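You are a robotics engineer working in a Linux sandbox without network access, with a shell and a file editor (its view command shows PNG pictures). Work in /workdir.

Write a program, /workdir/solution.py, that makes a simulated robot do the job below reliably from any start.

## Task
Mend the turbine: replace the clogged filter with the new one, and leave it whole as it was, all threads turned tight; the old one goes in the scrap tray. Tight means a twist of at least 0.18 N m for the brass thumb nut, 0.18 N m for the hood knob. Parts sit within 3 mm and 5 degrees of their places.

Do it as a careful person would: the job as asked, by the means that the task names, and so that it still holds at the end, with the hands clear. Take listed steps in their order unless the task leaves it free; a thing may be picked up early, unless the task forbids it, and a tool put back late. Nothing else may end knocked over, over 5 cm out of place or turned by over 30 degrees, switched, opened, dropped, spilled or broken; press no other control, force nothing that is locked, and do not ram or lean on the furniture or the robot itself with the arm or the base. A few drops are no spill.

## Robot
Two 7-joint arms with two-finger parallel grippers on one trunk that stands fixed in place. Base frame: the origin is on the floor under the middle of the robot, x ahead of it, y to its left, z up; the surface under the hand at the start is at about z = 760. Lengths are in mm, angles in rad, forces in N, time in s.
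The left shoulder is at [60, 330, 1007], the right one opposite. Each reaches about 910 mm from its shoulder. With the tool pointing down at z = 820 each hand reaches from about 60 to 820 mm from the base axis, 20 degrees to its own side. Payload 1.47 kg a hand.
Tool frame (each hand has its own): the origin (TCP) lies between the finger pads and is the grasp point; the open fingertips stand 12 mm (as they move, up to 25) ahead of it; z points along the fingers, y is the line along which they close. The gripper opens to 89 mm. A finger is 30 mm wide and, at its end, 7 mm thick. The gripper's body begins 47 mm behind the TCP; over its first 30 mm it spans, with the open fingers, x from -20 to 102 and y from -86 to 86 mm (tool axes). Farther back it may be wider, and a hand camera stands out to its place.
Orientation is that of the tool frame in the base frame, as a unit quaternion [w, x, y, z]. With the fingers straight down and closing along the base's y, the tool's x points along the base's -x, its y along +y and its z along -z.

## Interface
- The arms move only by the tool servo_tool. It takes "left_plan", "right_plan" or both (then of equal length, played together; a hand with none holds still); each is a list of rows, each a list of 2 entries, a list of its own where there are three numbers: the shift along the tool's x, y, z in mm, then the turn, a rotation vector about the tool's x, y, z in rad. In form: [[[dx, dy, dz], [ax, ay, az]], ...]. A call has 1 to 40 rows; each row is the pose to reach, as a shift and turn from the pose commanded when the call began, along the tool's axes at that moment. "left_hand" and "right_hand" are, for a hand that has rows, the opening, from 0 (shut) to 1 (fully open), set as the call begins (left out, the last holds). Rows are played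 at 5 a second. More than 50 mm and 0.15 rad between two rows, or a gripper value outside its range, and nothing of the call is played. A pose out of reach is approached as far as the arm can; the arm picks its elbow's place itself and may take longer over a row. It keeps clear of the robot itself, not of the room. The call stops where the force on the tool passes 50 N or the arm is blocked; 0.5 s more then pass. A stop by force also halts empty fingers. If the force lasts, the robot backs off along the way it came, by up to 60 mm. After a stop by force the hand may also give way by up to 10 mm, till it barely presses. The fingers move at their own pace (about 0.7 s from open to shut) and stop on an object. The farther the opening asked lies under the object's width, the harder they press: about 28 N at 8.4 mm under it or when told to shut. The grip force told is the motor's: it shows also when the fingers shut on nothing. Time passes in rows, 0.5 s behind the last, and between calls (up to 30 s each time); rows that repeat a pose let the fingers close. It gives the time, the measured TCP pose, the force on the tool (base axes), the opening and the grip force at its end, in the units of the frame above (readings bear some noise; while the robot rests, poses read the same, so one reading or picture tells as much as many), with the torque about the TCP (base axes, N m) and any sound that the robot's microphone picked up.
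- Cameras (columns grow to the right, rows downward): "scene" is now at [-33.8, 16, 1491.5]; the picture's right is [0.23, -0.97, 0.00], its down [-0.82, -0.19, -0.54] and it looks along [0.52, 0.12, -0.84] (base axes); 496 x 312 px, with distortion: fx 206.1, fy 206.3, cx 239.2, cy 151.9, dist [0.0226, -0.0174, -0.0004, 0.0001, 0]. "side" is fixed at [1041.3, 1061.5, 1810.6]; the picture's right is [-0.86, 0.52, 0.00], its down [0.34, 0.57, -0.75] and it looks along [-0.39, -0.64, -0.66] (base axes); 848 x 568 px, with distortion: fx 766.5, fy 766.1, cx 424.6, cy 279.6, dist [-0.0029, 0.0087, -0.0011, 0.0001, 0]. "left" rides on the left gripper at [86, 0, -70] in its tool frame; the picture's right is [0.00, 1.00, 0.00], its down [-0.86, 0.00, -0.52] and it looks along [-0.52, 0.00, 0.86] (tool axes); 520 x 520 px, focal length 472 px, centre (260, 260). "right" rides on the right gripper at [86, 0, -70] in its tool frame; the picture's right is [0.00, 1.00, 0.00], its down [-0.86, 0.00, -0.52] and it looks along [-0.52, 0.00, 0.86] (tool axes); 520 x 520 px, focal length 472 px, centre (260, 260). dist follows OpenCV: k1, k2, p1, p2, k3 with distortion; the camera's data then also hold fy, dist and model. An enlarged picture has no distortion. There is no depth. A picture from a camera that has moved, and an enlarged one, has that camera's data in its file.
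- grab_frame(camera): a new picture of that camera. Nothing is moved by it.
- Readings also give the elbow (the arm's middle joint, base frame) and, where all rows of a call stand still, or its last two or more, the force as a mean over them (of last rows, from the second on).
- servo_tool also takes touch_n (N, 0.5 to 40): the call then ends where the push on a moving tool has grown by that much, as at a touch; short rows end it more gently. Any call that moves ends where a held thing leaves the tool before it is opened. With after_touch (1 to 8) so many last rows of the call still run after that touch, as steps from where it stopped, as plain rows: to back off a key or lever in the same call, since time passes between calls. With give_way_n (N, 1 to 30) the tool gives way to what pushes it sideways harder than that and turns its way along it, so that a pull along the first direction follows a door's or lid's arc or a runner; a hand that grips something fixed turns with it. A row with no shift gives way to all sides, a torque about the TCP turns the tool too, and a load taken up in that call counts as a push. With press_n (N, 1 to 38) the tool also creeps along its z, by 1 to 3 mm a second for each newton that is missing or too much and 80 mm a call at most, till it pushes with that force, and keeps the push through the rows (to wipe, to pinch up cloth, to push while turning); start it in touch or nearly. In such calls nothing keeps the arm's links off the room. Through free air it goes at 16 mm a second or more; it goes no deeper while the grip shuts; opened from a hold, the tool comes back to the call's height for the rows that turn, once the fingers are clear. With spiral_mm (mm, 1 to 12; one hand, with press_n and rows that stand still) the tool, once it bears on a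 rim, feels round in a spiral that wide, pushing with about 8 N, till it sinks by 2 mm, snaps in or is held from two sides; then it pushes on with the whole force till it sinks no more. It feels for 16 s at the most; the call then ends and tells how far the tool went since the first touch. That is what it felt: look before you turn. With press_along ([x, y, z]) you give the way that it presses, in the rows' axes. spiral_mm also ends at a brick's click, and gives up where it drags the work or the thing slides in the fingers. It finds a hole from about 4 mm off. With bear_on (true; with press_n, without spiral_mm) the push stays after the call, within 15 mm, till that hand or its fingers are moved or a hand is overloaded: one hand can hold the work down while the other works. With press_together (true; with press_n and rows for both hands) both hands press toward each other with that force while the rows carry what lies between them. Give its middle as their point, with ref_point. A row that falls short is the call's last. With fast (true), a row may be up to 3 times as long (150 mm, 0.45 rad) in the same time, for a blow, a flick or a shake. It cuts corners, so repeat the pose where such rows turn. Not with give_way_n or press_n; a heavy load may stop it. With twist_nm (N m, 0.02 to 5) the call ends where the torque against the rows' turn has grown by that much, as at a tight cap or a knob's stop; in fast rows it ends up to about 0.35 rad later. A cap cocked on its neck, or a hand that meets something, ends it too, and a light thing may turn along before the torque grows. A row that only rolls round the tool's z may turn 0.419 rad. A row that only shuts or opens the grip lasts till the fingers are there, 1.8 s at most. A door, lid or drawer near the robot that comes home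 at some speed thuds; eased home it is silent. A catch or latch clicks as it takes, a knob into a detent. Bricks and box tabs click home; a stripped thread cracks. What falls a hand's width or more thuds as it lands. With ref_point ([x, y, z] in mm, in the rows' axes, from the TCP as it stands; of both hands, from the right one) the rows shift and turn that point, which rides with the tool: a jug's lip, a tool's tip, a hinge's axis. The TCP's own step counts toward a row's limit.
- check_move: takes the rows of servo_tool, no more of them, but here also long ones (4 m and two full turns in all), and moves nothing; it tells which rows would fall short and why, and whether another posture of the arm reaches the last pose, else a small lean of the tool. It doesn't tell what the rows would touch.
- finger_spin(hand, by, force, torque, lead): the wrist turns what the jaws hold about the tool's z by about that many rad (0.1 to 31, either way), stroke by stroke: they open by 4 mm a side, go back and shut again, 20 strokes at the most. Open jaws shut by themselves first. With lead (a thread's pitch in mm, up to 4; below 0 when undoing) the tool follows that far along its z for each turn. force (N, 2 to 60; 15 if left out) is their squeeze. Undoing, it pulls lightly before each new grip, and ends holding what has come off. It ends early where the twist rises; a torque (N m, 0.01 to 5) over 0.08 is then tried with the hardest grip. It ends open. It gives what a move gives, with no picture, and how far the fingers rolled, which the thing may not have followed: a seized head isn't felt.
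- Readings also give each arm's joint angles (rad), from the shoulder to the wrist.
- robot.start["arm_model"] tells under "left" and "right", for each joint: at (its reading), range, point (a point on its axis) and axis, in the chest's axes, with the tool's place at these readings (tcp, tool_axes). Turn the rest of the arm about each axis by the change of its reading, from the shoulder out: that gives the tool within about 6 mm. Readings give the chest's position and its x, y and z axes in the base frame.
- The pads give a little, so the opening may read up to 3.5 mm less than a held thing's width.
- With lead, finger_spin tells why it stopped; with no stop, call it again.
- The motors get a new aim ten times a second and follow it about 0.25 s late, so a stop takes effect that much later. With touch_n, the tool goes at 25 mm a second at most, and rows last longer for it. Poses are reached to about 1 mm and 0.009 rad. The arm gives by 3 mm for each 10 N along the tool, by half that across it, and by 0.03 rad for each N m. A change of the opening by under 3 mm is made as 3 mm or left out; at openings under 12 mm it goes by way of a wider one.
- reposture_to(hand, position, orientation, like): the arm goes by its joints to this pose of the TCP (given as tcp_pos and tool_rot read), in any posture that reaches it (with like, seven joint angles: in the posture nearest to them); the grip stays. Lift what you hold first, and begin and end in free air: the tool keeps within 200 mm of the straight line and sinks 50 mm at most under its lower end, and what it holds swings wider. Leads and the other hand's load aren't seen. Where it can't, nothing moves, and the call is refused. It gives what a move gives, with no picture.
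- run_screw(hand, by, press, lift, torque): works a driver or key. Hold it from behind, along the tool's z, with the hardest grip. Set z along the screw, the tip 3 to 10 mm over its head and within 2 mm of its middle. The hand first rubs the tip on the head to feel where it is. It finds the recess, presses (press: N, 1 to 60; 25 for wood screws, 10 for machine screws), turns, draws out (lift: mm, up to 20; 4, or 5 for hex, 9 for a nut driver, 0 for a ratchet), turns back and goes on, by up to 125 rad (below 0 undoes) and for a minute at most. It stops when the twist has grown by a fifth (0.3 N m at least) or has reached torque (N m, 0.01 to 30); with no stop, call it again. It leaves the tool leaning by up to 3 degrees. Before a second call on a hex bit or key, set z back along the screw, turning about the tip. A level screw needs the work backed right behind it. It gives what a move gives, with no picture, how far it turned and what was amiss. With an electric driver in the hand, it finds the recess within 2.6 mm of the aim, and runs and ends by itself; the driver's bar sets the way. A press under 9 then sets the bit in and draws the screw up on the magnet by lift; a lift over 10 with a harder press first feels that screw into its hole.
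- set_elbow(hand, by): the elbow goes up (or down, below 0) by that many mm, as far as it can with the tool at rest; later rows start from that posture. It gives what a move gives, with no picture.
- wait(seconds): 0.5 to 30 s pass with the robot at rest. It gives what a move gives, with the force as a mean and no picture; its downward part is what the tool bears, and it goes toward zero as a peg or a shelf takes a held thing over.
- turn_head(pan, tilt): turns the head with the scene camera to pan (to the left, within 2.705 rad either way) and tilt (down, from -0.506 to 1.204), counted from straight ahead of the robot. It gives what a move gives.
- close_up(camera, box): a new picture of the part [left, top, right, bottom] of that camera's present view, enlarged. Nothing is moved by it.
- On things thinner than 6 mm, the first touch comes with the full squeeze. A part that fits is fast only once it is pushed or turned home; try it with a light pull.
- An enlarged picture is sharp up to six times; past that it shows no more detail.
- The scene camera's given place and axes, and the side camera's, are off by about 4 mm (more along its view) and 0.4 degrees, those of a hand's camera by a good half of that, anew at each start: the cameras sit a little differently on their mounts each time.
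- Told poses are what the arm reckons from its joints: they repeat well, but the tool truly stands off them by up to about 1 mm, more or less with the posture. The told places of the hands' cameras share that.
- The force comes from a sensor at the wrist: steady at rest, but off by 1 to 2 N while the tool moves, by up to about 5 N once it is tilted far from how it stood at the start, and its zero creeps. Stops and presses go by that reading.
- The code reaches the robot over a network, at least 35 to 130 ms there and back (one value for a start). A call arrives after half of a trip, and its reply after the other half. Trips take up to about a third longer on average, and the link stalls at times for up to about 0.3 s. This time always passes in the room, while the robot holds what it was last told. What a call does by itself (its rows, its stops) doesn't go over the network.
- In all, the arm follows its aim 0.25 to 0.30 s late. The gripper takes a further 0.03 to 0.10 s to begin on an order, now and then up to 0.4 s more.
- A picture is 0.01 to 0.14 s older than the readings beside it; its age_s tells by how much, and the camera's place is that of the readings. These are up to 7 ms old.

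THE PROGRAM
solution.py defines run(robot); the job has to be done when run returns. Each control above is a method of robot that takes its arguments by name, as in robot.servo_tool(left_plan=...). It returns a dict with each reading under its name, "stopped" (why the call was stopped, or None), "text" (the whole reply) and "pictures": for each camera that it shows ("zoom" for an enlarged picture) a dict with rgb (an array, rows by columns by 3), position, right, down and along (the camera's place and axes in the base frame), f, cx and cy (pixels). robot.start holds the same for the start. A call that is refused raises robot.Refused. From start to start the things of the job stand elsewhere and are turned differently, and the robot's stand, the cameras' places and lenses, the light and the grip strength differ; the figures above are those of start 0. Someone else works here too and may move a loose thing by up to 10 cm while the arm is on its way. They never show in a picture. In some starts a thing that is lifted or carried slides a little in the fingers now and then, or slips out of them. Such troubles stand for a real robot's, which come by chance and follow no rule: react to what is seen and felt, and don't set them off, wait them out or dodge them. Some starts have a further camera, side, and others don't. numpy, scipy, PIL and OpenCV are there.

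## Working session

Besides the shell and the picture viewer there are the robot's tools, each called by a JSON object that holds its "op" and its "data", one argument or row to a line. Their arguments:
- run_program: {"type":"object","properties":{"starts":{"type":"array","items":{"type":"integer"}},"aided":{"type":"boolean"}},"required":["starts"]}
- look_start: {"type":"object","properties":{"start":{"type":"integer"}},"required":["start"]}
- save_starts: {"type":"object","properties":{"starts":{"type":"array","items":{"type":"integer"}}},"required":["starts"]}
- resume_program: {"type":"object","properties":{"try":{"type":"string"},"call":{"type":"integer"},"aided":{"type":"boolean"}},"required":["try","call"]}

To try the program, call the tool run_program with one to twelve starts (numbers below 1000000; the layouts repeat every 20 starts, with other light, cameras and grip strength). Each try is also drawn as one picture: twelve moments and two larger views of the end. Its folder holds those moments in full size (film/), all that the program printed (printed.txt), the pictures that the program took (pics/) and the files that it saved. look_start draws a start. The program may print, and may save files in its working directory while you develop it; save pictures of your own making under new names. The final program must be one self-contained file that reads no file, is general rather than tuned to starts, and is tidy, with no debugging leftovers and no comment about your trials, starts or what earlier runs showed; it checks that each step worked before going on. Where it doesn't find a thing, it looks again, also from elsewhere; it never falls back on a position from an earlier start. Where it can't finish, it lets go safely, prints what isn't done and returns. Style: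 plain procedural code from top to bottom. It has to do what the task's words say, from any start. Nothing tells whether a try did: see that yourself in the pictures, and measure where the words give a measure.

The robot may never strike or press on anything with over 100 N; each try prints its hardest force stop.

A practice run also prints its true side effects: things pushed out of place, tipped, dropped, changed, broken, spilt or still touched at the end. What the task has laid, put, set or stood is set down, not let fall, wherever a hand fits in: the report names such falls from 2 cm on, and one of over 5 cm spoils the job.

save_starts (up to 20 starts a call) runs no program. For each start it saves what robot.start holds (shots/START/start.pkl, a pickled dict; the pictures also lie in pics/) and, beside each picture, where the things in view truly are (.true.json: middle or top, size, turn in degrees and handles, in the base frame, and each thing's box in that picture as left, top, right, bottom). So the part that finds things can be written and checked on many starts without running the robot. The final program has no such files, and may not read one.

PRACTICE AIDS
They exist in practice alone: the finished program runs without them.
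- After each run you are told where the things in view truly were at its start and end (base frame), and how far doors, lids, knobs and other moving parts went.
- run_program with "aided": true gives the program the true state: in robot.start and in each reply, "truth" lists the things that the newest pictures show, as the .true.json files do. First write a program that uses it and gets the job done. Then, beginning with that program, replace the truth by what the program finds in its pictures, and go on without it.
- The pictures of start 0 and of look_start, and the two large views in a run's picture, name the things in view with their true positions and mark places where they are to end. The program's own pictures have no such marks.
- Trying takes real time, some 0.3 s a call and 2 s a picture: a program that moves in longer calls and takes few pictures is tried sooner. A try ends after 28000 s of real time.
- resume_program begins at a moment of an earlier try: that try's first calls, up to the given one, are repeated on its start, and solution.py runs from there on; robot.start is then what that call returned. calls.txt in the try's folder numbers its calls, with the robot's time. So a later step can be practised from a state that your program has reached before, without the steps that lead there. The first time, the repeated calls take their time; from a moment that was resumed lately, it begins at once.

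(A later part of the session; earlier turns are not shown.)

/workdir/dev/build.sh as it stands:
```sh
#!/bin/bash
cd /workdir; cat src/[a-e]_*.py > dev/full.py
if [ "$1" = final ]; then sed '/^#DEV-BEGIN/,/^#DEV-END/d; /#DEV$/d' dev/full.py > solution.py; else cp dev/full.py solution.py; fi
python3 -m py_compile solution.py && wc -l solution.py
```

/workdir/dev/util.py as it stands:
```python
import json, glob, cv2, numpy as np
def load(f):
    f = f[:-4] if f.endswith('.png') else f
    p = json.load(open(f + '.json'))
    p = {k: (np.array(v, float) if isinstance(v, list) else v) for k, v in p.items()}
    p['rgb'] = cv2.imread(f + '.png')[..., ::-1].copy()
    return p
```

```bash
cd /workdir; grep -v "   tilt " runs/065_start5084/log.txt | cut -c1-200 | awk '/INJECTED plate/{f=1} f' | head -8; echo; grep -v "   tilt " runs/065_start5097/log.txt | cut -c1-200 | awk '/INJECTED knob/{f=1} f' | grep -v servo | head -30; echo; grep -v "   tilt " runs/065_start5092/log.txt | cut -c1-200 | awk '/INJECTED knob/{f=1} f' | grep -v servo | tail -22; python3 dev/rec.py 420 3 065_start5097:$(grep "near knob" runs/065_start5097/log.txt | head -1 | awk '{print $6}'),$(grep "far knob" runs/065_start5097/log.txt | head -1 | awk '{print $6}') 065_start5092:$(grep "near knob" runs/065_start5092/log.txt | tail -1 | awk '{print $6}')
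```

```text
#174 643s INJECTED plate ['follow', 'carry'] foot 958.0 off [-14.56  -6.22] [ 0.67 -0.47  0.  ]
#174 647s SETBACK the plate slipped from the fingers
   #175 648s servo  [560.5, 64.4, 987.4] j 0.4 0.3 0.1 1.6 -0.0 1.2 0.0 F [-0.4, 0.2, 0.4] Tz 0.02 w 49.5  
   #176 650s servo {'touch_n': 8.0} [560.4, 64.6, 1011.4] j 0.4 0.3 0.1 1.5 -0.0 1.3 0.0 F [0.2, 0.1, 0.8] Tz 0.01 w 49.5  
   #177 651s servo  [560.4, 64.6, 1011.5] j 0.4 0.3 0.1 1.5 -0.0 1.3 0.0 F [0.3, 0.2, 0.7] Tz 0.01 w 88.9  
   #178 652s servo  [575.1, 69.9, 1043.7] j 0.4 0.4 0.1 1.4 -0.0 1.4 0.0 F [0.2, 0.2, 0.5] Tz 0.01 w 88.9  
#179 652s case case pic 179 [575.59  69.31  -0.  ] support 0.74 
   #180 655s servo  [575.7, 69.6, 994.5] j 0.4 0.4 0.1 1.5 -0.0 1.3 0.0 F [0.3, 0.6, 0.1] Tz 0.02 w 88.9  

#56 253s INJECTED knob ['follow', 'carry'] foot 957.99 off [1.23 1.46] [-3.45 -3.26  0.  ]
#56 258s SETBACK the knob slipped from the fingers
#61 267s case case pic 61 [525.28 -30.77  -0.  ] support 0.6 
#63 270s tip knob pic 63 [524.22 -26.49 928.94] support 0.12 
#65 273s case case pic 65 [524.91 -32.27  -0.  ] support 0.6 
#67 275s tip knob pic 67 [528.03 -29.23 928.17] support 0.14 
#69 281s case case pic 69 [523.97 -30.39   0.01] support 0.56 
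#71 283s tip knob pic 71 [523.27 -21.7  944.3 ] support 0.12 
#73 286s case case pic 73 [525.28 -30.96  -0.  ] support 0.6 
#75 289s tip knob pic 75 [522.31 -23.28 921.5 ] support 0.12 
#77 290s top knob pic 77 [527.59 -32.8  931.59] support 0.07 
#78 290s askew knob pic 78 [534.38 -25.55 952.15   0.56  -0.74] support 0.22 
#80 297s top knob pic 80 [525.22 -30.42 934.28] support 0.08 
#81 297s askew knob pic 81 [520.94 -13.82 946.69   0.32  -1.45] support 0.19 
#83 305s top knob pic 83 [527.75 -29.46 931.44] support 0.07 
#84 305s askew knob pic 84 [535.26 -39.57 955.8    0.41  -1.41] support 0.2 
#85 305s watch new filter pic 85 [462.35 115.72 782.5    0.     0.  ] support 0.74 
#88 313s far knob pic 88 [662.34  -6.87 774.6    1.57   0.56] support 0.38 
#88 313s other new filter pic 88 [461.85 114.22 782.5    0.     0.  ] support 0.73 
#90 321s near knob pic 90 [668.27  -3.84 768.5    3.14   0.  ] support 0.66 
#92 330s near knob pic 92 [668.34  -4.23 768.5    3.14   0.  ] support 0.61 
#96 344s far knob pic 96 [669.9   -5.01 768.5    3.14   0.  ] support 0.77 
#96 344s other new filter pic 96 [512.08 120.69 782.5    0.     0.  ] support 0.15 
#98 348s near knob pic 98 [668.47  -4.58 768.5    3.14   0.  ] support 0.56 
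#98 348s SETBACK neither hand can find and reach the knob

#383 1255s tip knob pic 383 [525.69  24.25 929.6 ] support 0.12 
#385 1257s top knob pic 385 [527.25  21.79 930.53] support 0.06 
#386 1257s askew knob pic 386 [531.82  28.   946.89   0.45   2.21] support 0.19 
#388 1264s top knob pic 388 [527.19  18.7  932.22] support 0.08 
#389 1264s askew knob pic 389 [523.13  30.01 950.22   0.55   0.76] support 0.2 
#391 1274s top knob pic 391 [527.09  21.45 944.31] support 0.08 
#392 1274s askew knob pic 392 [537.23  13.22 954.26   0.5    0.67] support 0.21 
#393 1274s watch old filter pic 393 [ 538.9  -170.64  786.5     0.      0.  ] support 0.79 
#396 1282s far knob pic 396 [ 578.59 -115.89  775.42    1.96    1.54] support 0.22 
#396 1282s other old filter pic 396 [ 538.9  -171.13  786.5     0.      0.  ] support 0.78 
#398 1300s near knob pic 398 [ 565.25 -131.51  779.21    1.76    1.55] support 0.3 
#400 1314s near knob pic 400 [ 577.68 -142.66  779.15    1.74   -3.15] support 0.34 
#402 1322s near knob pic 402 [ 581.   -154.3   780.46    1.27    1.98] support 0.29 
#404 1328s near knob pic 404 [ 579.95 -139.82  780.21    1.33    2.07] support 0.3 
#407 1340s far knob pic 407 [661.54 156.45 774.6    1.57  -1.61] support 0.37 
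#407 1340s other old filter pic 407 [ 539.4  -171.63  786.5     0.      0.  ] support 0.78 
#409 1348s near knob pic 409 [662.98 163.05 775.25   1.49  -3.28] support 0.42 
#411 1353s near knob pic 411 [663.03 162.79 775.28   1.48  -3.34] support 0.47 
#415 1366s far knob pic 415 [660.52 165.98 776.61   1.23  -3.08] support 0.53 
#415 1366s other old filter pic 415 [ 428.49 -281.54  782.5     0.      0.  ] support 0.0 
#417 1371s near knob pic 417 [661.18 167.12 776.19   1.33  -3.27] support 0.47 
#417 1371s SETBACK neither hand can find and reach the knob
```

View /workdir/v1.png

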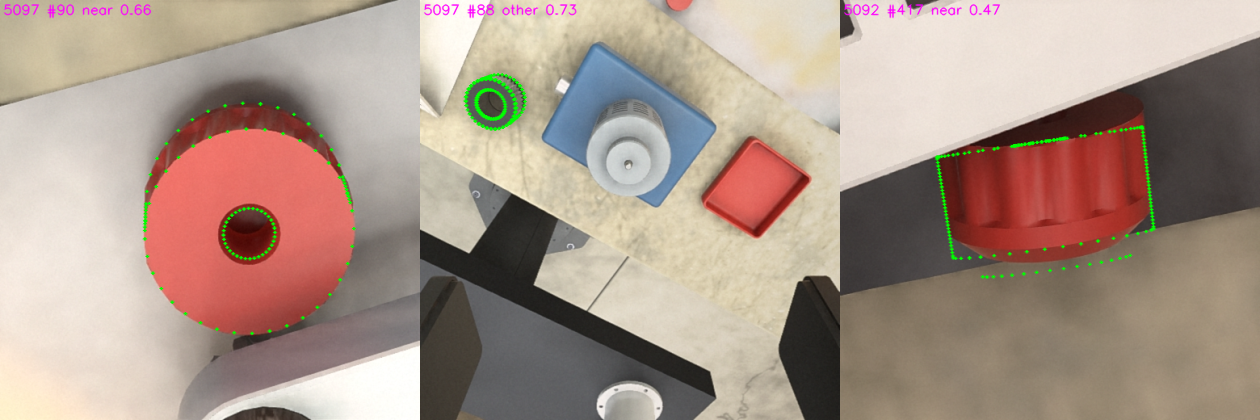

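```bash
cd /workdir; sed -i 's/^INJECT = [0-9]*;/INJECT = 0;/' src/a_head.py; cp -r src old/src_065; dev/build.sh final; awk 'length>120{print FILENAME": "FNR}' solution.py; grep -n "DEV\|note(\|record(\|INJECT\|pickle\|open(\|truth\|Spy\|dump" solution.py; python3 - <<'EOF'
import ast,collections,builtins
src=open('/workdir/solution.py').read(); t=ast.parse(src)
loads=collections.Counter(n.id for n in ast.walk(t) if isinstance(n,ast.Name) and isinstance(n.ctx,ast.Load))
top=set()
for n in t.body:
    if isinstance(n,(ast.FunctionDef,ast.ClassDef)): top.add(n.name)
    elif isinstance(n,ast.Assign):
        for x in ast.walk(n.targets[0]):
            if isinstance(x,ast.Name): top.add(x.id)
    elif isinstance(n,(ast.Import,ast.ImportFrom)):
        for a in n.names: top.add(a.asname or a.name)
print('unused top',[x for x in top if not loads[x]])
for f in t.body:
    if isinstance(f,ast.FunctionDef):
        st={n.id for n in ast.walk(f) if isinstance(n,ast.Name) and isinstance(n.ctx,ast.Store)}|{a.arg for n in ast.walk(f) if isinstance(n,ast.arguments) for a in n.args+[x for x in (n.vararg,n.kwarg) if x]}|{n.name for n in ast.walk(f) if isinstance(n,(ast.FunctionDef,ast.ExceptHandler)) and n is not f and n.name}
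        ld={n.id for n in ast.walk(f) if isinstance(n,ast.Name) and isinstance(n.ctx,ast.Load)}
        if st-ld-{'_'}: print(f.name,'unused',st-ld-{'_'})
        if ld-st-top-set(dir(builtins)): print(f.name,'undefined',ld-st-top-set(dir(builtins)))
EOF
tail -45 solution.py; cp solution.py old/final_066.py
```

```text
1387 solution.py
unused top ['run']
move undefined {'settle', 'step'}
    return True


def free_hand(name):
    for way in (put_away, put_away, put_down_here):
        if worked(way, name):
            break
    worked(change_hand, S['worker'])
    if name in S['loose'] and np.linalg.norm(S['loose'][name][:2] - S['stud']) < radius_of(PARTS[name]['shape']) + 2:
        del S['loose'][name]  # it fell over the stud, so that is where to look first
        S['stack'].append(name)


def attempt(step, name):
    """Try a step up to six times, freeing the hand after each setback; True once it has worked."""
    S['vain searches'] = 0
    for _ in range(6):
        if worked(step, name):
            return True
        free_hand(name)
        if S['vain searches'] == 2:
            break
    return False


STEPS = [(find, 'turbine'), (remove, 'knob'), (remove, 'hood'), (remove, 'nut'), (remove, 'plate'),
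         (scrap, 'old filter'), (install, 'new filter'), (install, 'plate'), (install, 'nut'), (install, 'hood'),
         (install, 'knob'), (check, 'old filter')]


def work(steps):
    for number, (step, name) in enumerate(steps):
        if not attempt(step, name):
            print('Not done:', ', '.join('%s the %s' % (left.__name__, what) for left, what in steps[number:]))
            break
    else:
        print('Done.')
    attempt(park, S['hand'])


def run(robot):
    S.update(robot=robot, reading=robot.start, worker='right', held=None, width=0.0, sighted=False, mount=np.zeros(6),
             blocked=[], loose={}, stack=['old filter', 'plate', 'nut', 'hood', 'knob'])
    S['head shift'] = np.zeros(2)
    work(STEPS)
```

{"op": "run_program", "data": {
  "starts": [212,213,214,215,216,217,218,219,220,221,222,223]
}}

```text
start 212: the program ran to its end; ended at 1221 s after 318 calls; force stops 0; side effects: none; picture: runs/066_start212/film.png
truly, at the start (base frame, mm): new filter middle [406.0, 54.0, 782.0], turned -3.0 degrees; filter hood middle [525.0, 20.0, 884.0], turned -90.0 degrees; hood knob middle [525.0, 20.0, 942.0], turned -90.0 degrees; scrap tray top [540.0, -170.0, 764.0], turned -90.0 degrees; spray turbine middle [525.0, 27.0, 851.0], turned -90.0 degrees; rack pole middle [684.0, 218.0, 874.0], turned -152.0 degrees; spray turbine leaflet middle [491.0, 440.0, 893.0], turned -90.0 degrees; rack pole middle [698.0, 42.0, 874.0], turned 161.0 degrees
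truly, at the end (base frame, mm): new filter middle [525.0, 20.0, 861.0], turned 21.0 degrees; filter hood middle [526.0, 20.0, 884.0], turned -89.0 degrees; hood knob middle [525.0, 20.0, 942.0], turned -69.0 degrees; clogged filter middle [539.0, -171.0, 786.0], turned -74.0 degrees; scrap tray top [540.0, -170.0, 764.0], turned -90.0 degrees; spray turbine leaflet middle [491.0, 440.0, 893.0], turned -90.0 degrees
Done.

start 213: the program ran to its end; ended at 1271 s after 324 calls; force stops 0; side effects: none; picture: runs/066_start213/film.png
truly, at the start (base frame, mm): new filter middle [453.0, 220.0, 782.0], turned 178.0 degrees; filter hood middle [475.0, 70.0, 884.0], turned -90.0 degrees; hood knob middle [475.0, 70.0, 942.0], turned -90.0 degrees; scrap tray top [490.0, -120.0, 764.0], turned -90.0 degrees; scrap tray middle [490.0, -120.0, 772.0], turned -90.0 degrees; spray turbine middle [475.0, 77.0, 851.0], turned -90.0 degrees
truly, at the end (base frame, mm): new filter middle [475.0, 70.0, 861.0], turned -56.0 degrees; filter hood middle [475.0, 70.0, 884.0], turned -90.0 degrees; hood knob middle [475.0, 70.0, 942.0], turned -58.0 degrees; clogged filter middle [489.0, -120.0, 786.0], turned -85.0 degrees; scrap tray top [490.0, -120.0, 764.0], turned -90.0 degrees; spray turbine leaflet middle [476.0, 480.0, 893.0], turned -94.0 degrees
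Done.

start 214: the program ran to its end; ended at 1240 s after 320 calls; force stops 0; side effects: none; picture: runs/066_start214/film.png
truly, at the start (base frame, mm): new filter middle [400.0, 72.0, 782.0], turned -37.0 degrees; filter hood middle [525.0, -30.0, 884.0], turned -90.0 degrees; hood knob middle [525.0, -30.0, 942.0], turned -90.0 degrees; scrap tray top [540.0, -220.0, 764.0], turned -90.0 degrees
truly, at the end (base frame, mm): new filter middle [525.0, -30.0, 861.0], turned -20.0 degrees; filter hood middle [526.0, -30.0, 884.0], turned -90.0 degrees; hood knob middle [525.0, -30.0, 942.0], turned -72.0 degrees; clogged filter middle [540.0, -219.0, 786.0], turned -64.0 degrees; scrap tray top [540.0, -220.0, 764.0], turned -90.0 degrees
Done.

start 215: the program ran to its end; ended at 1206 s after 319 calls; force stops 0; side effects: none; picture: runs/066_start215/film.png
truly, at the start (base frame, mm): new filter middle [504.0, 37.0, 782.0], turned 19.0 degrees; filter hood middle [625.0, -80.0, 884.0], turned -90.0 degrees; hood knob middle [625.0, -80.0, 942.0], turned -90.0 degrees; scrap tray top [640.0, -270.0, 764.0], turned -90.0 degrees; spray turbine leaflet middle [589.0, 332.0, 893.0], turned -91.0 degrees
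truly, at the end (base frame, mm): new filter middle [625.0, -80.0, 861.0], turned -55.0 degrees; filter hood middle [625.0, -80.0, 884.0], turned -89.0 degrees; hood knob middle [625.0, -80.0, 942.0], turned 0.0 degrees; clogged filter middle [639.0, -269.0, 786.0], turned -62.0 degrees; scrap tray top [640.0, -270.0, 764.0], turned -90.0 degrees
Setback: the knob slipped from the fingers
Done.

start 216: the program ran to its end; ended at 1300 s after 325 calls; force stops 0; side effects: none; picture: runs/066_start216/film.png
truly, at the start (base frame, mm): new filter middle [506.0, -10.0, 782.0], turned -23.0 degrees; filter hood middle [625.0, -30.0, 884.0], turned -90.0 degrees; hood knob middle [625.0, -30.0, 942.0], turned -90.0 degrees; scrap tray top [640.0, -220.0, 764.0], turned -90.0 degrees
truly, at the end (base frame, mm): new filter middle [625.0, -30.0, 861.0], turned -7.0 degrees; filter hood middle [625.0, -30.0, 884.0], turned -90.0 degrees; hood knob middle [625.0, -30.0, 942.0], turned -71.0 degrees; clogged filter middle [640.0, -220.0, 786.0], turned -61.0 degrees; scrap tray top [640.0, -220.0, 764.0], turned -90.0 degrees
Done.

start 217: the program ran to its end; ended at 1232 s after 326 calls; force stops 0; side effects: none; picture: runs/066_start217/film.png
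truly, at the start (base frame, mm): new filter middle [462.0, 116.0, 782.0], turned -114.0 degrees; filter hood middle [525.0, -30.0, 884.0], turned -90.0 degrees; hood knob middle [525.0, -30.0, 942.0], turned -90.0 degrees; scrap tray top [540.0, -220.0, 764.0], turned -90.0 degrees
truly, at the end (base frame, mm): new filter middle [525.0, -30.0, 861.0], turned -15.0 degrees; filter hood middle [525.0, -30.0, 884.0], turned -86.0 degrees; hood knob middle [525.0, -30.0, 942.0], turned -69.0 degrees; clogged filter middle [541.0, -219.0, 786.0], turned -64.0 degrees; scrap tray top [540.0, -220.0, 764.0], turned -90.0 degrees; spray turbine leaflet middle [495.0, 381.0, 893.0], turned -90.0 degrees
Done.

start 218: the program ran to its end; ended at 1225 s after 321 calls; force stops 0; side effects: none; picture: runs/066_start218/film.png
truly, at the start (base frame, mm): new filter middle [447.0, 224.0, 782.0], turned -1.0 degrees; filter hood middle [575.0, 120.0, 884.0], turned -90.0 degrees; hood knob middle [575.0, 120.0, 942.0], turned -90.0 degrees; scrap tray top [590.0, -70.0, 764.0], turned -90.0 degrees
truly, at the end (base frame, mm): new filter middle [575.0, 120.0, 861.0], turned -8.0 degrees; filter hood middle [575.0, 119.0, 884.0], turned -90.0 degrees; hood knob middle [575.0, 120.0, 942.0], turned -57.0 degrees; clogged filter middle [592.0, -71.0, 786.0], turned -116.0 degrees; scrap tray top [590.0, -70.0, 764.0], turned -90.0 degrees
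Done.

start 219: the program ran to its end; ended at 1244 s after 321 calls; force stops 0; side effects: none; picture: runs/066_start219/film.png
truly, at the start (base frame, mm): new filter middle [408.0, 113.0, 782.0], turned 32.0 degrees; filter hood middle [525.0, 70.0, 884.0], turned -90.0 degrees; hood knob middle [525.0, 70.0, 942.0], turned -90.0 degrees; scrap tray top [540.0, -120.0, 764.0], turned -90.0 degrees; spray turbine middle [525.0, 77.0, 851.0], turned -90.0 degrees; spray turbine leaflet middle [487.0, 423.0, 893.0], turned -96.0 degrees; rack pole middle [684.0, 268.0, 874.0], turned -152.0 degrees
truly, at the end (base frame, mm): new filter middle [525.0, 70.0, 861.0], turned 78.0 degrees; filter hood middle [525.0, 70.0, 884.0], turned -90.0 degrees; hood knob middle [525.0, 70.0, 942.0], turned -64.0 degrees; clogged filter middle [543.0, -119.0, 786.0], turned -73.0 degrees; scrap tray top [540.0, -120.0, 764.0], turned -90.0 degrees; spray turbine leaflet middle [487.0, 423.0, 893.0], turned -96.0 degrees
Done.

start 220: the program ran to its end; ended at 1263 s after 321 calls; force stops 0; side effects: none; picture: runs/066_start220/film.png
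truly, at the start (base frame, mm): new filter middle [409.0, 217.0, 782.0], turned 162.0 degrees; filter hood middle [425.0, 70.0, 884.0], turned -90.0 degrees; hood knob middle [425.0, 70.0, 942.0], turned -90.0 degrees; scrap tray top [440.0, -120.0, 764.0], turned -90.0 degrees; rack pole middle [584.0, 268.0, 874.0], turned -152.0 degrees; rack pole middle [598.0, 92.0, 874.0], turned 161.0 degrees; spray turbine middle [425.0, 77.0, 851.0], turned -90.0 degrees; spray turbine leaflet middle [419.0, 480.0, 893.0], turned -90.0 degrees; scrap tray middle [440.0, -120.0, 772.0], turned -90.0 degrees
truly, at the end (base frame, mm): new filter middle [425.0, 70.0, 861.0], turned -70.0 degrees; filter hood middle [425.0, 70.0, 884.0], turned -91.0 degrees; hood knob middle [425.0, 70.0, 942.0], turned -60.0 degrees; clogged filter middle [443.0, -119.0, 786.0], turned -86.0 degrees; scrap tray top [440.0, -120.0, 764.0], turned -90.0 degrees; spray turbine leaflet middle [419.0, 480.0, 893.0], turned -90.0 degrees
Done.

start 221: the program ran to its end; ended at 1315 s after 331 calls; force stops 0; side effects: none; picture: runs/066_start221/film.png
truly, at the start (base frame, mm): new filter middle [409.0, 151.0, 782.0], turned -35.0 degrees; filter hood middle [525.0, 70.0, 884.0], turned -90.0 degrees; hood knob middle [525.0, 70.0, 942.0], turned -90.0 degrees; scrap tray top [540.0, -120.0, 764.0], turned -90.0 degrees; scrap tray middle [540.0, -120.0, 772.0], turned -90.0 degrees; spray turbine middle [525.0, 77.0, 851.0], turned -90.0 degrees
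truly, at the end (base frame, mm): new filter middle [525.0, 70.0, 861.0], turned 163.0 degrees; filter hood middle [525.0, 69.0, 884.0], turned -90.0 degrees; hood knob middle [525.0, 70.0, 942.0], turned -61.0 degrees; clogged filter middle [541.0, -121.0, 786.0], turned -73.0 degrees; scrap tray top [540.0, -120.0, 764.0], turned -90.0 degrees; spray turbine leaflet middle [478.0, 423.0, 893.0], turned -93.0 degrees
Done.

start 222: the program ran to its end; ended at 1331 s after 357 calls; force stops 0; side effects: none; picture: runs/066_start222/film.png
truly, at the start (base frame, mm): new filter middle [412.0, 164.0, 782.0], turned 92.0 degrees; filter hood middle [525.0, 70.0, 884.0], turned -90.0 degrees; hood knob middle [525.0, 70.0, 942.0], turned -90.0 degrees; scrap tray top [540.0, -120.0, 764.0], turned -90.0 degrees; spray turbine middle [525.0, 77.0, 851.0], turned -90.0 degrees; scrap tray middle [540.0, -120.0, 772.0], turned -90.0 degrees
truly, at the end (base frame, mm): new filter middle [525.0, 70.0, 861.0], turned -70.0 degrees; filter hood middle [526.0, 70.0, 884.0], turned 48.0 degrees; hood knob middle [525.0, 70.0, 942.0], turned -61.0 degrees; clogged filter middle [541.0, -117.0, 786.0], turned -72.0 degrees; scrap tray top [540.0, -120.0, 764.0], turned -90.0 degrees; spray turbine leaflet middle [485.0, 427.0, 893.0], turned -88.0 degrees
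Setback: the nut slipped from the fingers
Setback: the hood slipped from the fingers
Done.

start 223: the program ran to its end; ended at 1437 s after 372 calls; force stops 0; side effects: none; picture: runs/066_start223/film.png
truly, at the start (base frame, mm): new filter middle [448.0, -63.0, 782.0], turned 114.0 degrees; filter hood middle [575.0, -80.0, 884.0], turned -90.0 degrees; hood knob middle [575.0, -80.0, 942.0], turned -90.0 degrees; scrap tray top [590.0, -270.0, 764.0], turned -90.0 degrees; spray turbine leaflet middle [557.0, 321.0, 893.0], turned -82.0 degrees; spray turbine middle [575.0, -73.0, 851.0], turned -90.0 degrees; rack pole middle [734.0, 118.0, 874.0], turned -152.0 degrees
truly, at the end (base frame, mm): new filter middle [575.0, -80.0, 861.0], turned 102.0 degrees; filter hood middle [575.0, -80.0, 884.0], turned -90.0 degrees; hood knob middle [575.0, -80.0, 942.0], turned -81.0 degrees; clogged filter middle [591.0, -269.0, 786.0], turned -64.0 degrees; scrap tray top [590.0, -270.0, 764.0], turned -90.0 degrees
Setback: the new filter slipped from the fingers
Done.
```

View /workdir/runs/066_start222/film.png

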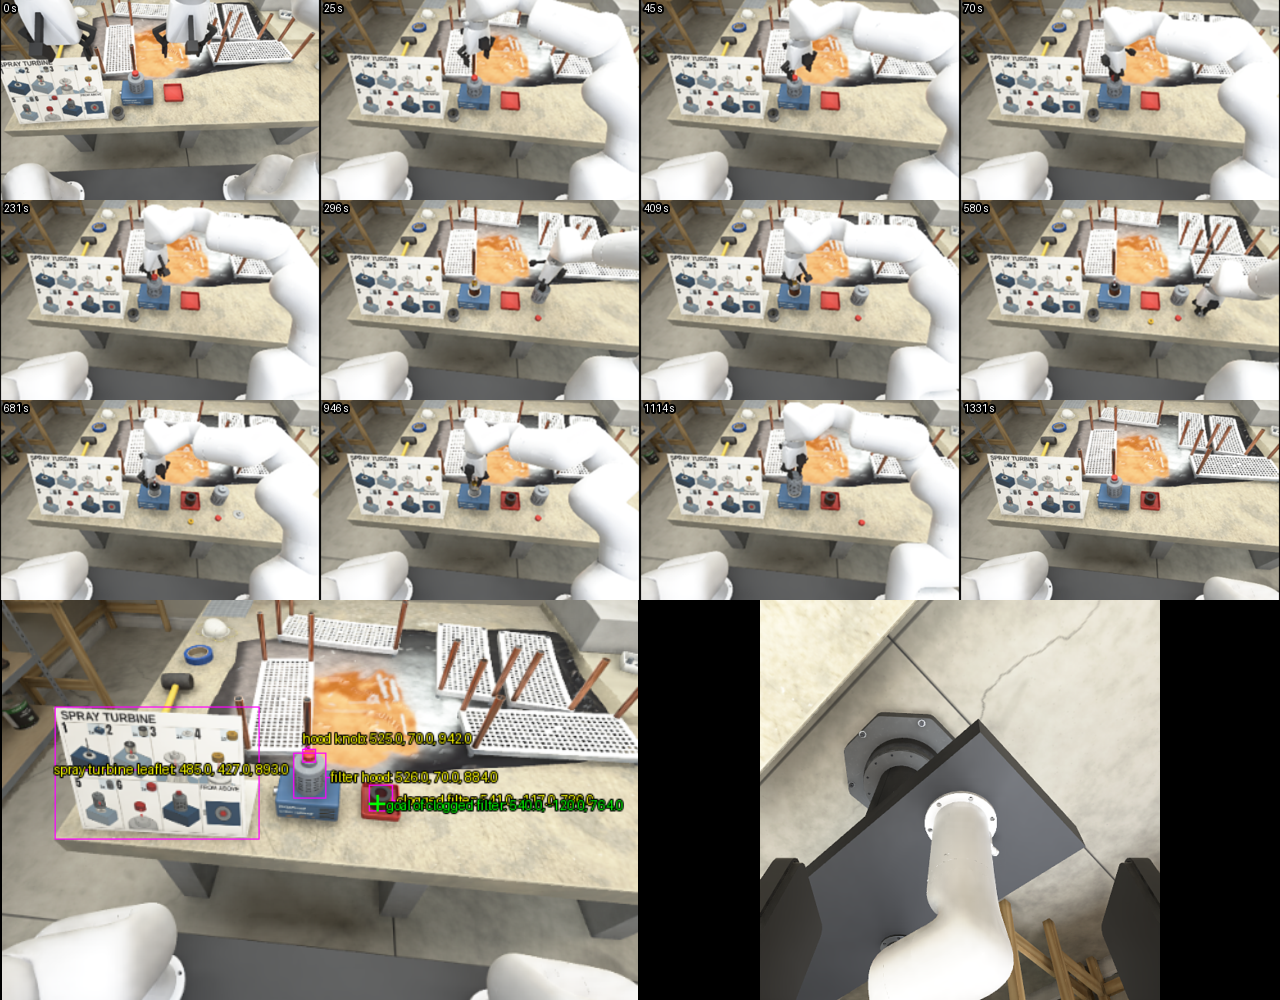

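```bash
cd /workdir; ls runs/066_start222/pics | grep png | tr '\n' ' '; python3 - <<'EOF'
import json,glob
f=sorted(glob.glob('/workdir/shots/*/pics/*scene.true.json'))[0]
for t in json.load(open(f)) if isinstance(json.load(open(f)),list) else json.load(open(f)).get('things',[]):
    if 'hood' in t['name'] or 'filter' in t['name']: print(t)
EOF
```

```text
000_left.png 000_right.png 000_scene.png 000_side.png 006_scene.png 007_zoom.png 008_zoom.png 009_zoom.png 010_zoom.png 011_zoom.png 012_zoom.png 016_right.png 018_zoom.png 021_zoom.png 023_zoom.png 026_zoom.png 028_zoom.png 030_zoom.png 033_zoom.png 035_zoom.png 038_zoom.png 040_zoom.png 044_right.png 046_zoom.png 048_zoom.png 049_zoom.png 068_zoom.png 076_right.png 078_zoom.png 081_zoom.png 082_zoom.png 083_zoom.png 091_zoom.png 098_right.png 100_zoom.png 103_zoom.png 104_zoom.png 105_zoom.png 106_zoom.png 127_right.png 129_zoom.png 133_right.png 135_zoom.png 137_zoom.png 138_zoom.png 139_zoom.png 140_zoom.png 141_zoom.png 148_zoom.png 156_right.png 158_zoom.png 160_zoom.png 161_zoom.png 162_zoom.png 163_zoom.png 164_zoom.png 165_zoom.png 173_right.png 175_zoom.png 180_right.png 183_right.png 185_zoom.png 186_zoom.png 187_zoom.png 188_zoom.png 189_zoom.png 190_zoom.png 193_right.png 196_zoom.png 203_right.png 204_zoom.png 213_right.png 215_zoom.png 217_zoom.png 218_zoom.png 219_zoom.png 220_zoom.png 221_zoom.png 224_right.png 226_zoom.png 234_right.png 235_zoom.png 242_right.png 244_zoom.png 246_zoom.png 247_zoom.png 248_zoom.png 249_zoom.png 252_right.png 254_zoom.png 262_right.png 263_zoom.png 281_right.png 283_zoom.png 285_zoom.png 286_zoom.png 287_zoom.png 290_right.png 292_zoom.png 304_right.png 306_zoom.png 307_zoom.png 308_zoom.png 311_right.png 313_zoom.png 315_zoom.png 317_zoom.png 331_right.png 333_zoom.png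 340_right.png 341_zoom.png 350_right.png 352_zoom.png 354_zoom.png 355_zoom.png 358_right.png 360_zoom.png 367_right.png 368_zoom.png 387_right.png 389_zoom.png 391_zoom.png 393_zoom.png {'name': 'new filter', 'centre': [409.0, 217.0, 782.0], 'size': [56.0, 56.0, 45.0], 'yaw': 162.0, 'tilt': 0, 'foot_top_z': [760.0, 805.0], 'box': [209, 137, 224, 155]}
{'name': 'filter hood', 'centre': [425.0, 70.0, 884.0], 'size': [76.0, 76.0, 99.0], 'yaw': -90.0, 'tilt': 0, 'foot_top_z': [835.0, 934.0], 'box': [243, 121, 264, 150]}
{'name': 'hood knob', 'centre': [425.0, 70.0, 942.0], 'size': [30.0, 29.0, 17.0], 'yaw': -90.0, 'tilt': 0, 'foot_top_z': [934.0, 951.0], 'box': [250, 120, 258, 129]}
```

```bash
cd /workdir; python3 - <<'EOF'
from PIL import Image, ImageDraw
d='runs/066_start222/pics/'
fs=['008_zoom','106_zoom','141_zoom','311_right','333_zoom','354_zoom','367_right','011_zoom']
W=400
im=Image.new('RGB',(W*4,W*2))
for i,f in enumerate(fs):
    p=Image.open(d+f+'.png').convert('RGB'); p.thumbnail((W,W)); ImageDraw.Draw(p).text((3,3),f,fill=(255,0,255)); im.paste(p,(i%4*W,i//4*W))
im.save('v2.png')
EOF
```

```text
(no output)
```

View /workdir/v2.png

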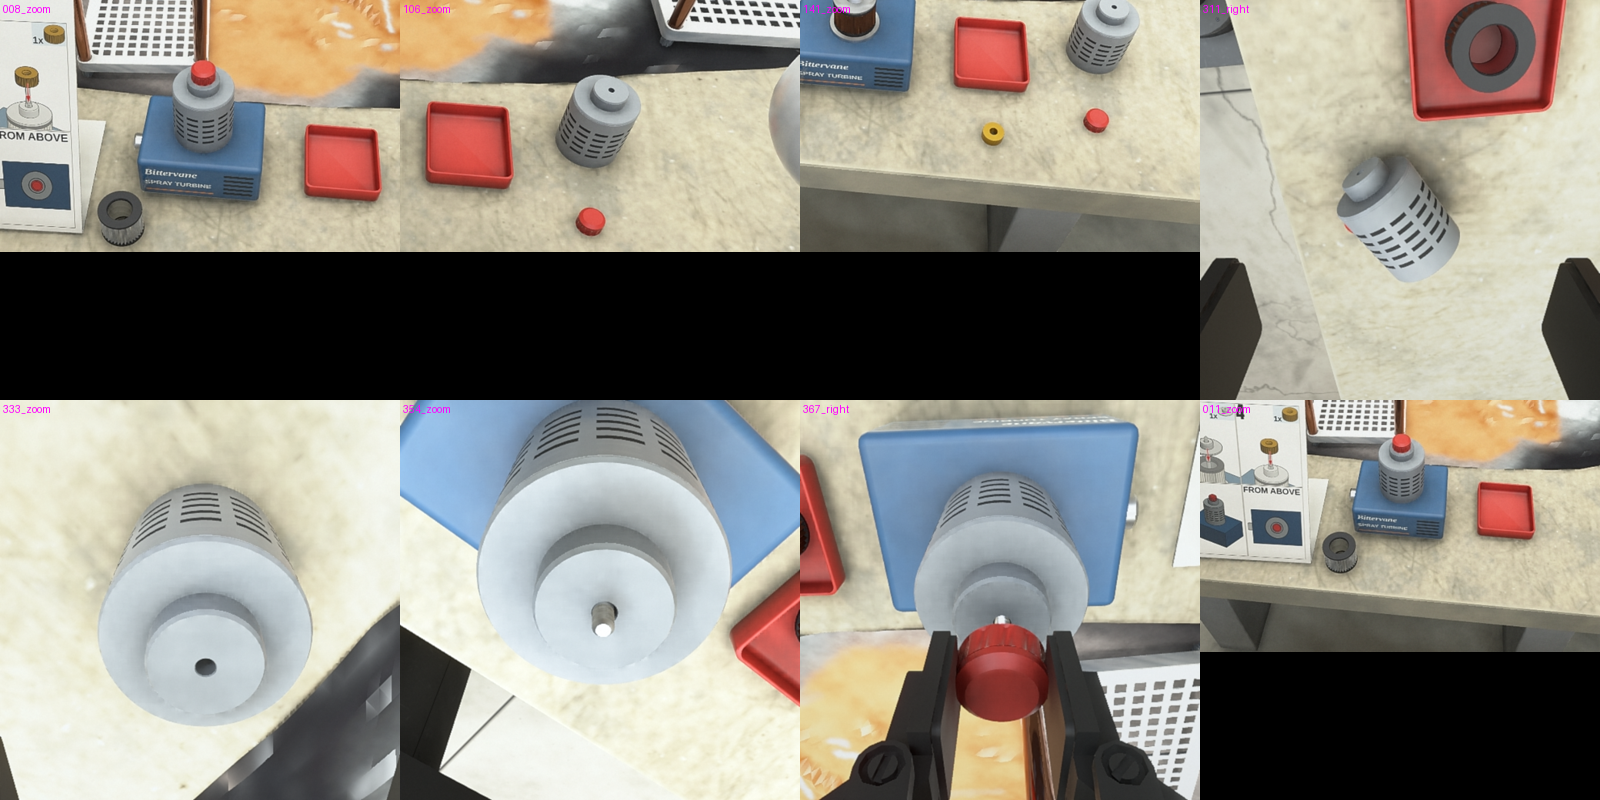

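{"op": "run_program", "data": {
  "starts": [224,225,226,227,228,229,230,231,232,233,234,235]
}}

```text
start 224: the program ran to its end; ended at 857 s after 226 calls; force stops 0; side effects: none; picture: runs/067_start224/film.png
truly, at the start (base frame, mm): new filter middle [452.0, 84.0, 782.0], turned -172.0 degrees; filter hood middle [575.0, 70.0, 884.0], turned -90.0 degrees; hood knob middle [575.0, 70.0, 942.0], turned -90.0 degrees; scrap tray top [590.0, -120.0, 764.0], turned -90.0 degrees; spray turbine leaflet middle [554.0, 458.0, 893.0], turned -96.0 degrees; spray turbine middle [575.0, 77.0, 851.0], turned -90.0 degrees; rack pole middle [734.0, 268.0, 874.0], turned -152.0 degrees
truly, at the end (base frame, mm): new filter middle [452.0, 84.0, 782.0], turned -172.0 degrees; filter plate middle [575.0, 70.0, 891.0], turned -97.0 degrees; filter hood middle [460.0, -189.0, 809.0], turned -116.0 degrees; brass thumb nut middle [448.0, 196.0, 766.0], turned 151.0 degrees; hood knob middle [459.0, -69.0, 768.0], turned 113.0 degrees; clogged filter middle [575.0, 69.0, 861.0], turned -90.0 degrees; scrap tray top [590.0, -120.0, 764.0], turned -90.0 degrees
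Setback: there is no free place for the plate
Setback: there is no free place for the plate
Setback: there is no free place for the plate
Setback: there is no free place for the plate
Setback: there is no free place for the plate
Setback: there is no free place for the plate
Setback: there is no free place for the plate
Setback: there is no free place for the plate
Setback: there is no free place for the plate
Setback: there is no free place for the plate
Setback: there is no free place for the plate
Setback: there is no free place for the plate
Setback: there is no free place for the plate
Setback: there is no free place for the plate
Setback: there is no free place for the plate
Setback: there is no free place for the plate
Setback: there is no free place for the plate
Setback: there is no free place for the plate
Not done: remove the plate, scrap the old filter, install the new filter, install the plate, install the nut, install the hood, install the knob, check the old filter

start 225: the program ran to its end; ended at 1256 s after 325 calls; force stops 0; side effects: none; picture: runs/067_start225/film.png
truly, at the start (base frame, mm): new filter middle [355.0, 54.0, 782.0], turned 122.0 degrees; filter hood middle [475.0, -30.0, 884.0], turned -90.0 degrees; hood knob middle [475.0, -30.0, 942.0], turned -90.0 degrees; scrap tray top [490.0, -220.0, 764.0], turned -90.0 degrees; rack pole middle [634.0, 168.0, 874.0], turned -152.0 degrees; spray turbine middle [475.0, -23.0, 851.0], turned -90.0 degrees; rack pole middle [648.0, -8.0, 874.0], turned 161.0 degrees
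truly, at the end (base frame, mm): new filter middle [475.0, -30.0, 861.0], turned 151.0 degrees; filter hood middle [475.0, -30.0, 884.0], turned -77.0 degrees; hood knob middle [475.0, -30.0, 942.0], turned -75.0 degrees; clogged filter middle [491.0, -218.0, 786.0], turned -64.0 degrees; scrap tray top [490.0, -220.0, 764.0], turned -90.0 degrees; spray turbine leaflet middle [463.0, 348.0, 893.0], turned -82.0 degrees
Done.

start 226: the program ran to its end; ended at 1230 s after 318 calls; force stops 0; side effects: none; picture: runs/067_start226/film.png
truly, at the start (base frame, mm): new filter middle [352.0, -114.0, 782.0], turned 174.0 degrees; filter hood middle [475.0, -30.0, 884.0], turned -90.0 degrees; hood knob middle [475.0, -30.0, 942.0], turned -90.0 degrees; scrap tray top [490.0, -220.0, 764.0], turned -90.0 degrees; spray turbine leaflet middle [429.0, 367.0, 893.0], turned -85.0 degrees
truly, at the end (base frame, mm): new filter middle [475.0, -30.0, 861.0], turned 173.0 degrees; filter hood middle [475.0, -30.0, 884.0], turned -90.0 degrees; hood knob middle [475.0, -30.0, 942.0], turned -70.0 degrees; clogged filter middle [490.0, -219.0, 786.0], turned -77.0 degrees; scrap tray top [490.0, -220.0, 764.0], turned -90.0 degrees; spray turbine leaflet middle [429.0, 367.0, 893.0], turned -85.0 degrees
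Done.

start 227: the program ran to its end; ended at 1300 s after 321 calls; force stops 0; side effects: none; picture: runs/067_start227/film.png
truly, at the start (base frame, mm): new filter middle [371.0, -70.0, 782.0], turned 116.0 degrees; filter hood middle [525.0, -80.0, 884.0], turned -90.0 degrees; hood knob middle [525.0, -80.0, 942.0], turned -90.0 degrees; scrap tray top [540.0, -270.0, 764.0], turned -90.0 degrees; spray turbine leaflet middle [485.0, 332.0, 893.0], turned -88.0 degrees; rack pole middle [684.0, 118.0, 874.0], turned -152.0 degrees; spray turbine middle [525.0, -73.0, 851.0], turned -90.0 degrees; rack pole middle [698.0, -57.0, 874.0], turned 161.0 degrees
truly, at the end (base frame, mm): new filter middle [524.0, -80.0, 861.0], turned 105.0 degrees; filter hood middle [524.0, -80.0, 884.0], turned -89.0 degrees; hood knob middle [524.0, -80.0, 942.0], turned -78.0 degrees; clogged filter middle [541.0, -269.0, 786.0], turned -65.0 degrees; scrap tray top [540.0, -270.0, 764.0], turned -90.0 degrees
Done.

start 228: the program ran to its end; ended at 1222 s after 323 calls; force stops 0; side effects: none; picture: runs/067_start228/film.png
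truly, at the start (base frame, mm): new filter middle [399.0, 109.0, 782.0], turned -42.0 degrees; filter hood middle [525.0, 20.0, 884.0], turned -90.0 degrees; hood knob middle [525.0, 20.0, 942.0], turned -90.0 degrees; scrap tray top [540.0, -170.0, 764.0], turned -90.0 degrees
truly, at the end (base frame, mm): new filter middle [525.0, 20.0, 861.0], turned -11.0 degrees; filter hood middle [525.0, 20.0, 884.0], turned -90.0 degrees; hood knob middle [525.0, 20.0, 942.0], turned -68.0 degrees; clogged filter middle [541.0, -169.0, 786.0], turned -73.0 degrees; scrap tray top [540.0, -170.0, 764.0], turned -90.0 degrees
Setback: the nut slipped from the fingers
Done.

start 229: the program ran to its end; ended at 1272 s after 328 calls; force stops 0; side effects: none; picture: runs/067_start229/film.png
truly, at the start (base frame, mm): new filter middle [414.0, 117.0, 782.0], turned -166.0 degrees; filter hood middle [525.0, 20.0, 884.0], turned -90.0 degrees; hood knob middle [525.0, 20.0, 942.0], turned -90.0 degrees; scrap tray top [540.0, -170.0, 764.0], turned -90.0 degrees; spray turbine middle [525.0, 27.0, 851.0], turned -90.0 degrees; rack pole middle [684.0, 218.0, 874.0], turned -152.0 degrees; rack pole middle [698.0, 42.0, 874.0], turned 161.0 degrees; spray turbine leaflet middle [524.0, 399.0, 893.0], turned -92.0 degrees
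truly, at the end (base frame, mm): new filter middle [525.0, 20.0, 861.0], turned -134.0 degrees; filter hood middle [525.0, 20.0, 884.0], turned -91.0 degrees; hood knob middle [525.0, 20.0, 942.0], turned -70.0 degrees; clogged filter middle [539.0, -169.0, 786.0], turned -73.0 degrees; scrap tray top [540.0, -170.0, 764.0], turned -90.0 degrees
Done.

start 230: the program ran to its end; ended at 1295 s after 344 calls; force stops 0; side effects: none; picture: runs/067_start230/film.png
truly, at the start (base frame, mm): new filter middle [365.0, 70.0, 782.0], turned -93.0 degrees; filter hood middle [475.0, 120.0, 884.0], turned -90.0 degrees; hood knob middle [475.0, 120.0, 942.0], turned -90.0 degrees; scrap tray top [490.0, -70.0, 764.0], turned -90.0 degrees; scrap tray middle [490.0, -70.0, 772.0], turned -90.0 degrees; spray turbine middle [475.0, 127.0, 851.0], turned -90.0 degrees; rack pole middle [634.0, 318.0, 874.0], turned -152.0 degrees; spray turbine leaflet middle [444.0, 508.0, 893.0], turned -88.0 degrees
truly, at the end (base frame, mm): new filter middle [475.0, 120.0, 861.0], turned -41.0 degrees; filter hood middle [475.0, 120.0, 884.0], turned -95.0 degrees; hood knob middle [475.0, 120.0, 942.0], turned -55.0 degrees; clogged filter middle [490.0, -68.0, 786.0], turned -83.0 degrees; scrap tray top [490.0, -70.0, 764.0], turned -90.0 degrees; spray turbine leaflet middle [444.0, 508.0, 893.0], turned -88.0 degrees
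Setback: the plate slipped from the fingers
Done.

start 231: the program ran to its end; ended at 1208 s after 321 calls; force stops 0; side effects: none; picture: runs/067_start231/film.png
truly, at the start (base frame, mm): new filter middle [462.0, -10.0, 782.0], turned 111.0 degrees; filter hood middle [575.0, -30.0, 884.0], turned -90.0 degrees; hood knob middle [575.0, -30.0, 942.0], turned -90.0 degrees; scrap tray top [590.0, -220.0, 764.0], turned -90.0 degrees; spray turbine leaflet middle [575.0, 311.0, 893.0], turned -96.0 degrees; spray turbine middle [575.0, -23.0, 851.0], turned -90.0 degrees
truly, at the end (base frame, mm): new filter middle [575.0, -30.0, 861.0], turned -35.0 degrees; filter hood middle [575.0, -30.0, 884.0], turned -90.0 degrees; hood knob middle [575.0, -30.0, 942.0], turned -75.0 degrees; clogged filter middle [589.0, -219.0, 786.0], turned -63.0 degrees; scrap tray top [590.0, -220.0, 764.0], turned -90.0 degrees
Done.

start 232: the program ran to its end; ended at 1293 s after 338 calls; force stops 0; side effects: none; picture: runs/067_start232/film.png
truly, at the start (base frame, mm): new filter middle [406.0, 54.0, 782.0], turned -3.0 degrees; filter hood middle [525.0, 20.0, 884.0], turned -90.0 degrees; hood knob middle [525.0, 20.0, 942.0], turned -90.0 degrees; scrap tray top [540.0, -170.0, 764.0], turned -90.0 degrees
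truly, at the end (base frame, mm): new filter middle [525.0, 20.0, 861.0], turned 22.0 degrees; filter hood middle [525.0, 20.0, 884.0], turned -90.0 degrees; hood knob middle [525.0, 20.0, 942.0], turned -67.0 degrees; clogged filter middle [539.0, -170.0, 786.0], turned -74.0 degrees; scrap tray top [540.0, -170.0, 764.0], turned -90.0 degrees; spray turbine leaflet middle [491.0, 440.0, 893.0], turned -90.0 degrees
Setback: the fingers did not close on the nut
Done.

start 233: the program ran to its end; ended at 1238 s after 321 calls; force stops 0; side effects: none; picture: runs/067_start233/film.png
truly, at the start (base frame, mm): new filter middle [453.0, 220.0, 782.0], turned 178.0 degrees; filter hood middle [475.0, 70.0, 884.0], turned -90.0 degrees; hood knob middle [475.0, 70.0, 942.0], turned -90.0 degrees; scrap tray top [490.0, -120.0, 764.0], turned -90.0 degrees; spray turbine middle [475.0, 77.0, 851.0], turned -90.0 degrees; scrap tray middle [490.0, -120.0, 772.0], turned -90.0 degrees; rack pole middle [648.0, 92.0, 874.0], turned 161.0 degrees; rack pole middle [634.0, 268.0, 874.0], turned -152.0 degrees
truly, at the end (base frame, mm): new filter middle [475.0, 70.0, 861.0], turned -56.0 degrees; filter hood middle [475.0, 70.0, 884.0], turned -91.0 degrees; hood knob middle [475.0, 70.0, 942.0], turned -61.0 degrees; clogged filter middle [493.0, -120.0, 786.0], turned -85.0 degrees; scrap tray top [490.0, -120.0, 764.0], turned -90.0 degrees; spray turbine leaflet middle [476.0, 480.0, 893.0], turned -94.0 degrees
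Done.

start 234: the program ran to its end; ended at 1243 s after 323 calls; force stops 0; side effects: none; picture: runs/067_start234/film.png
truly, at the start (base frame, mm): new filter middle [400.0, 72.0, 782.0], turned -37.0 degrees; filter hood middle [525.0, -30.0, 884.0], turned -90.0 degrees; hood knob middle [525.0, -30.0, 942.0], turned -90.0 degrees; scrap tray top [540.0, -220.0, 764.0], turned -90.0 degrees; spray turbine middle [525.0, -23.0, 851.0], turned -90.0 degrees
truly, at the end (base frame, mm): new filter middle [525.0, -30.0, 861.0], turned -21.0 degrees; filter hood middle [525.0, -30.0, 884.0], turned -90.0 degrees; hood knob middle [525.0, -30.0, 942.0], turned -69.0 degrees; clogged filter middle [540.0, -219.0, 786.0], turned -64.0 degrees; scrap tray top [540.0, -220.0, 764.0], turned -90.0 degrees
Done.

start 235: the program ran to its end; ended at 1253 s after 336 calls; force stops 0; side effects: none; picture: runs/067_start235/film.png
truly, at the start (base frame, mm): new filter middle [504.0, 37.0, 782.0], turned 19.0 degrees; filter hood middle [625.0, -80.0, 884.0], turned -90.0 degrees; hood knob middle [625.0, -80.0, 942.0], turned -90.0 degrees; scrap tray top [640.0, -270.0, 764.0], turned -90.0 degrees
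truly, at the end (base frame, mm): new filter middle [625.0, -80.0, 861.0], turned -55.0 degrees; filter hood middle [625.0, -80.0, 884.0], turned -84.0 degrees; hood knob middle [625.0, -80.0, 942.0], turned -81.0 degrees; clogged filter middle [638.0, -270.0, 786.0], turned -66.0 degrees; scrap tray top [640.0, -270.0, 764.0], turned -90.0 degrees
Setback: the plate slipped from the fingers
Done.
```

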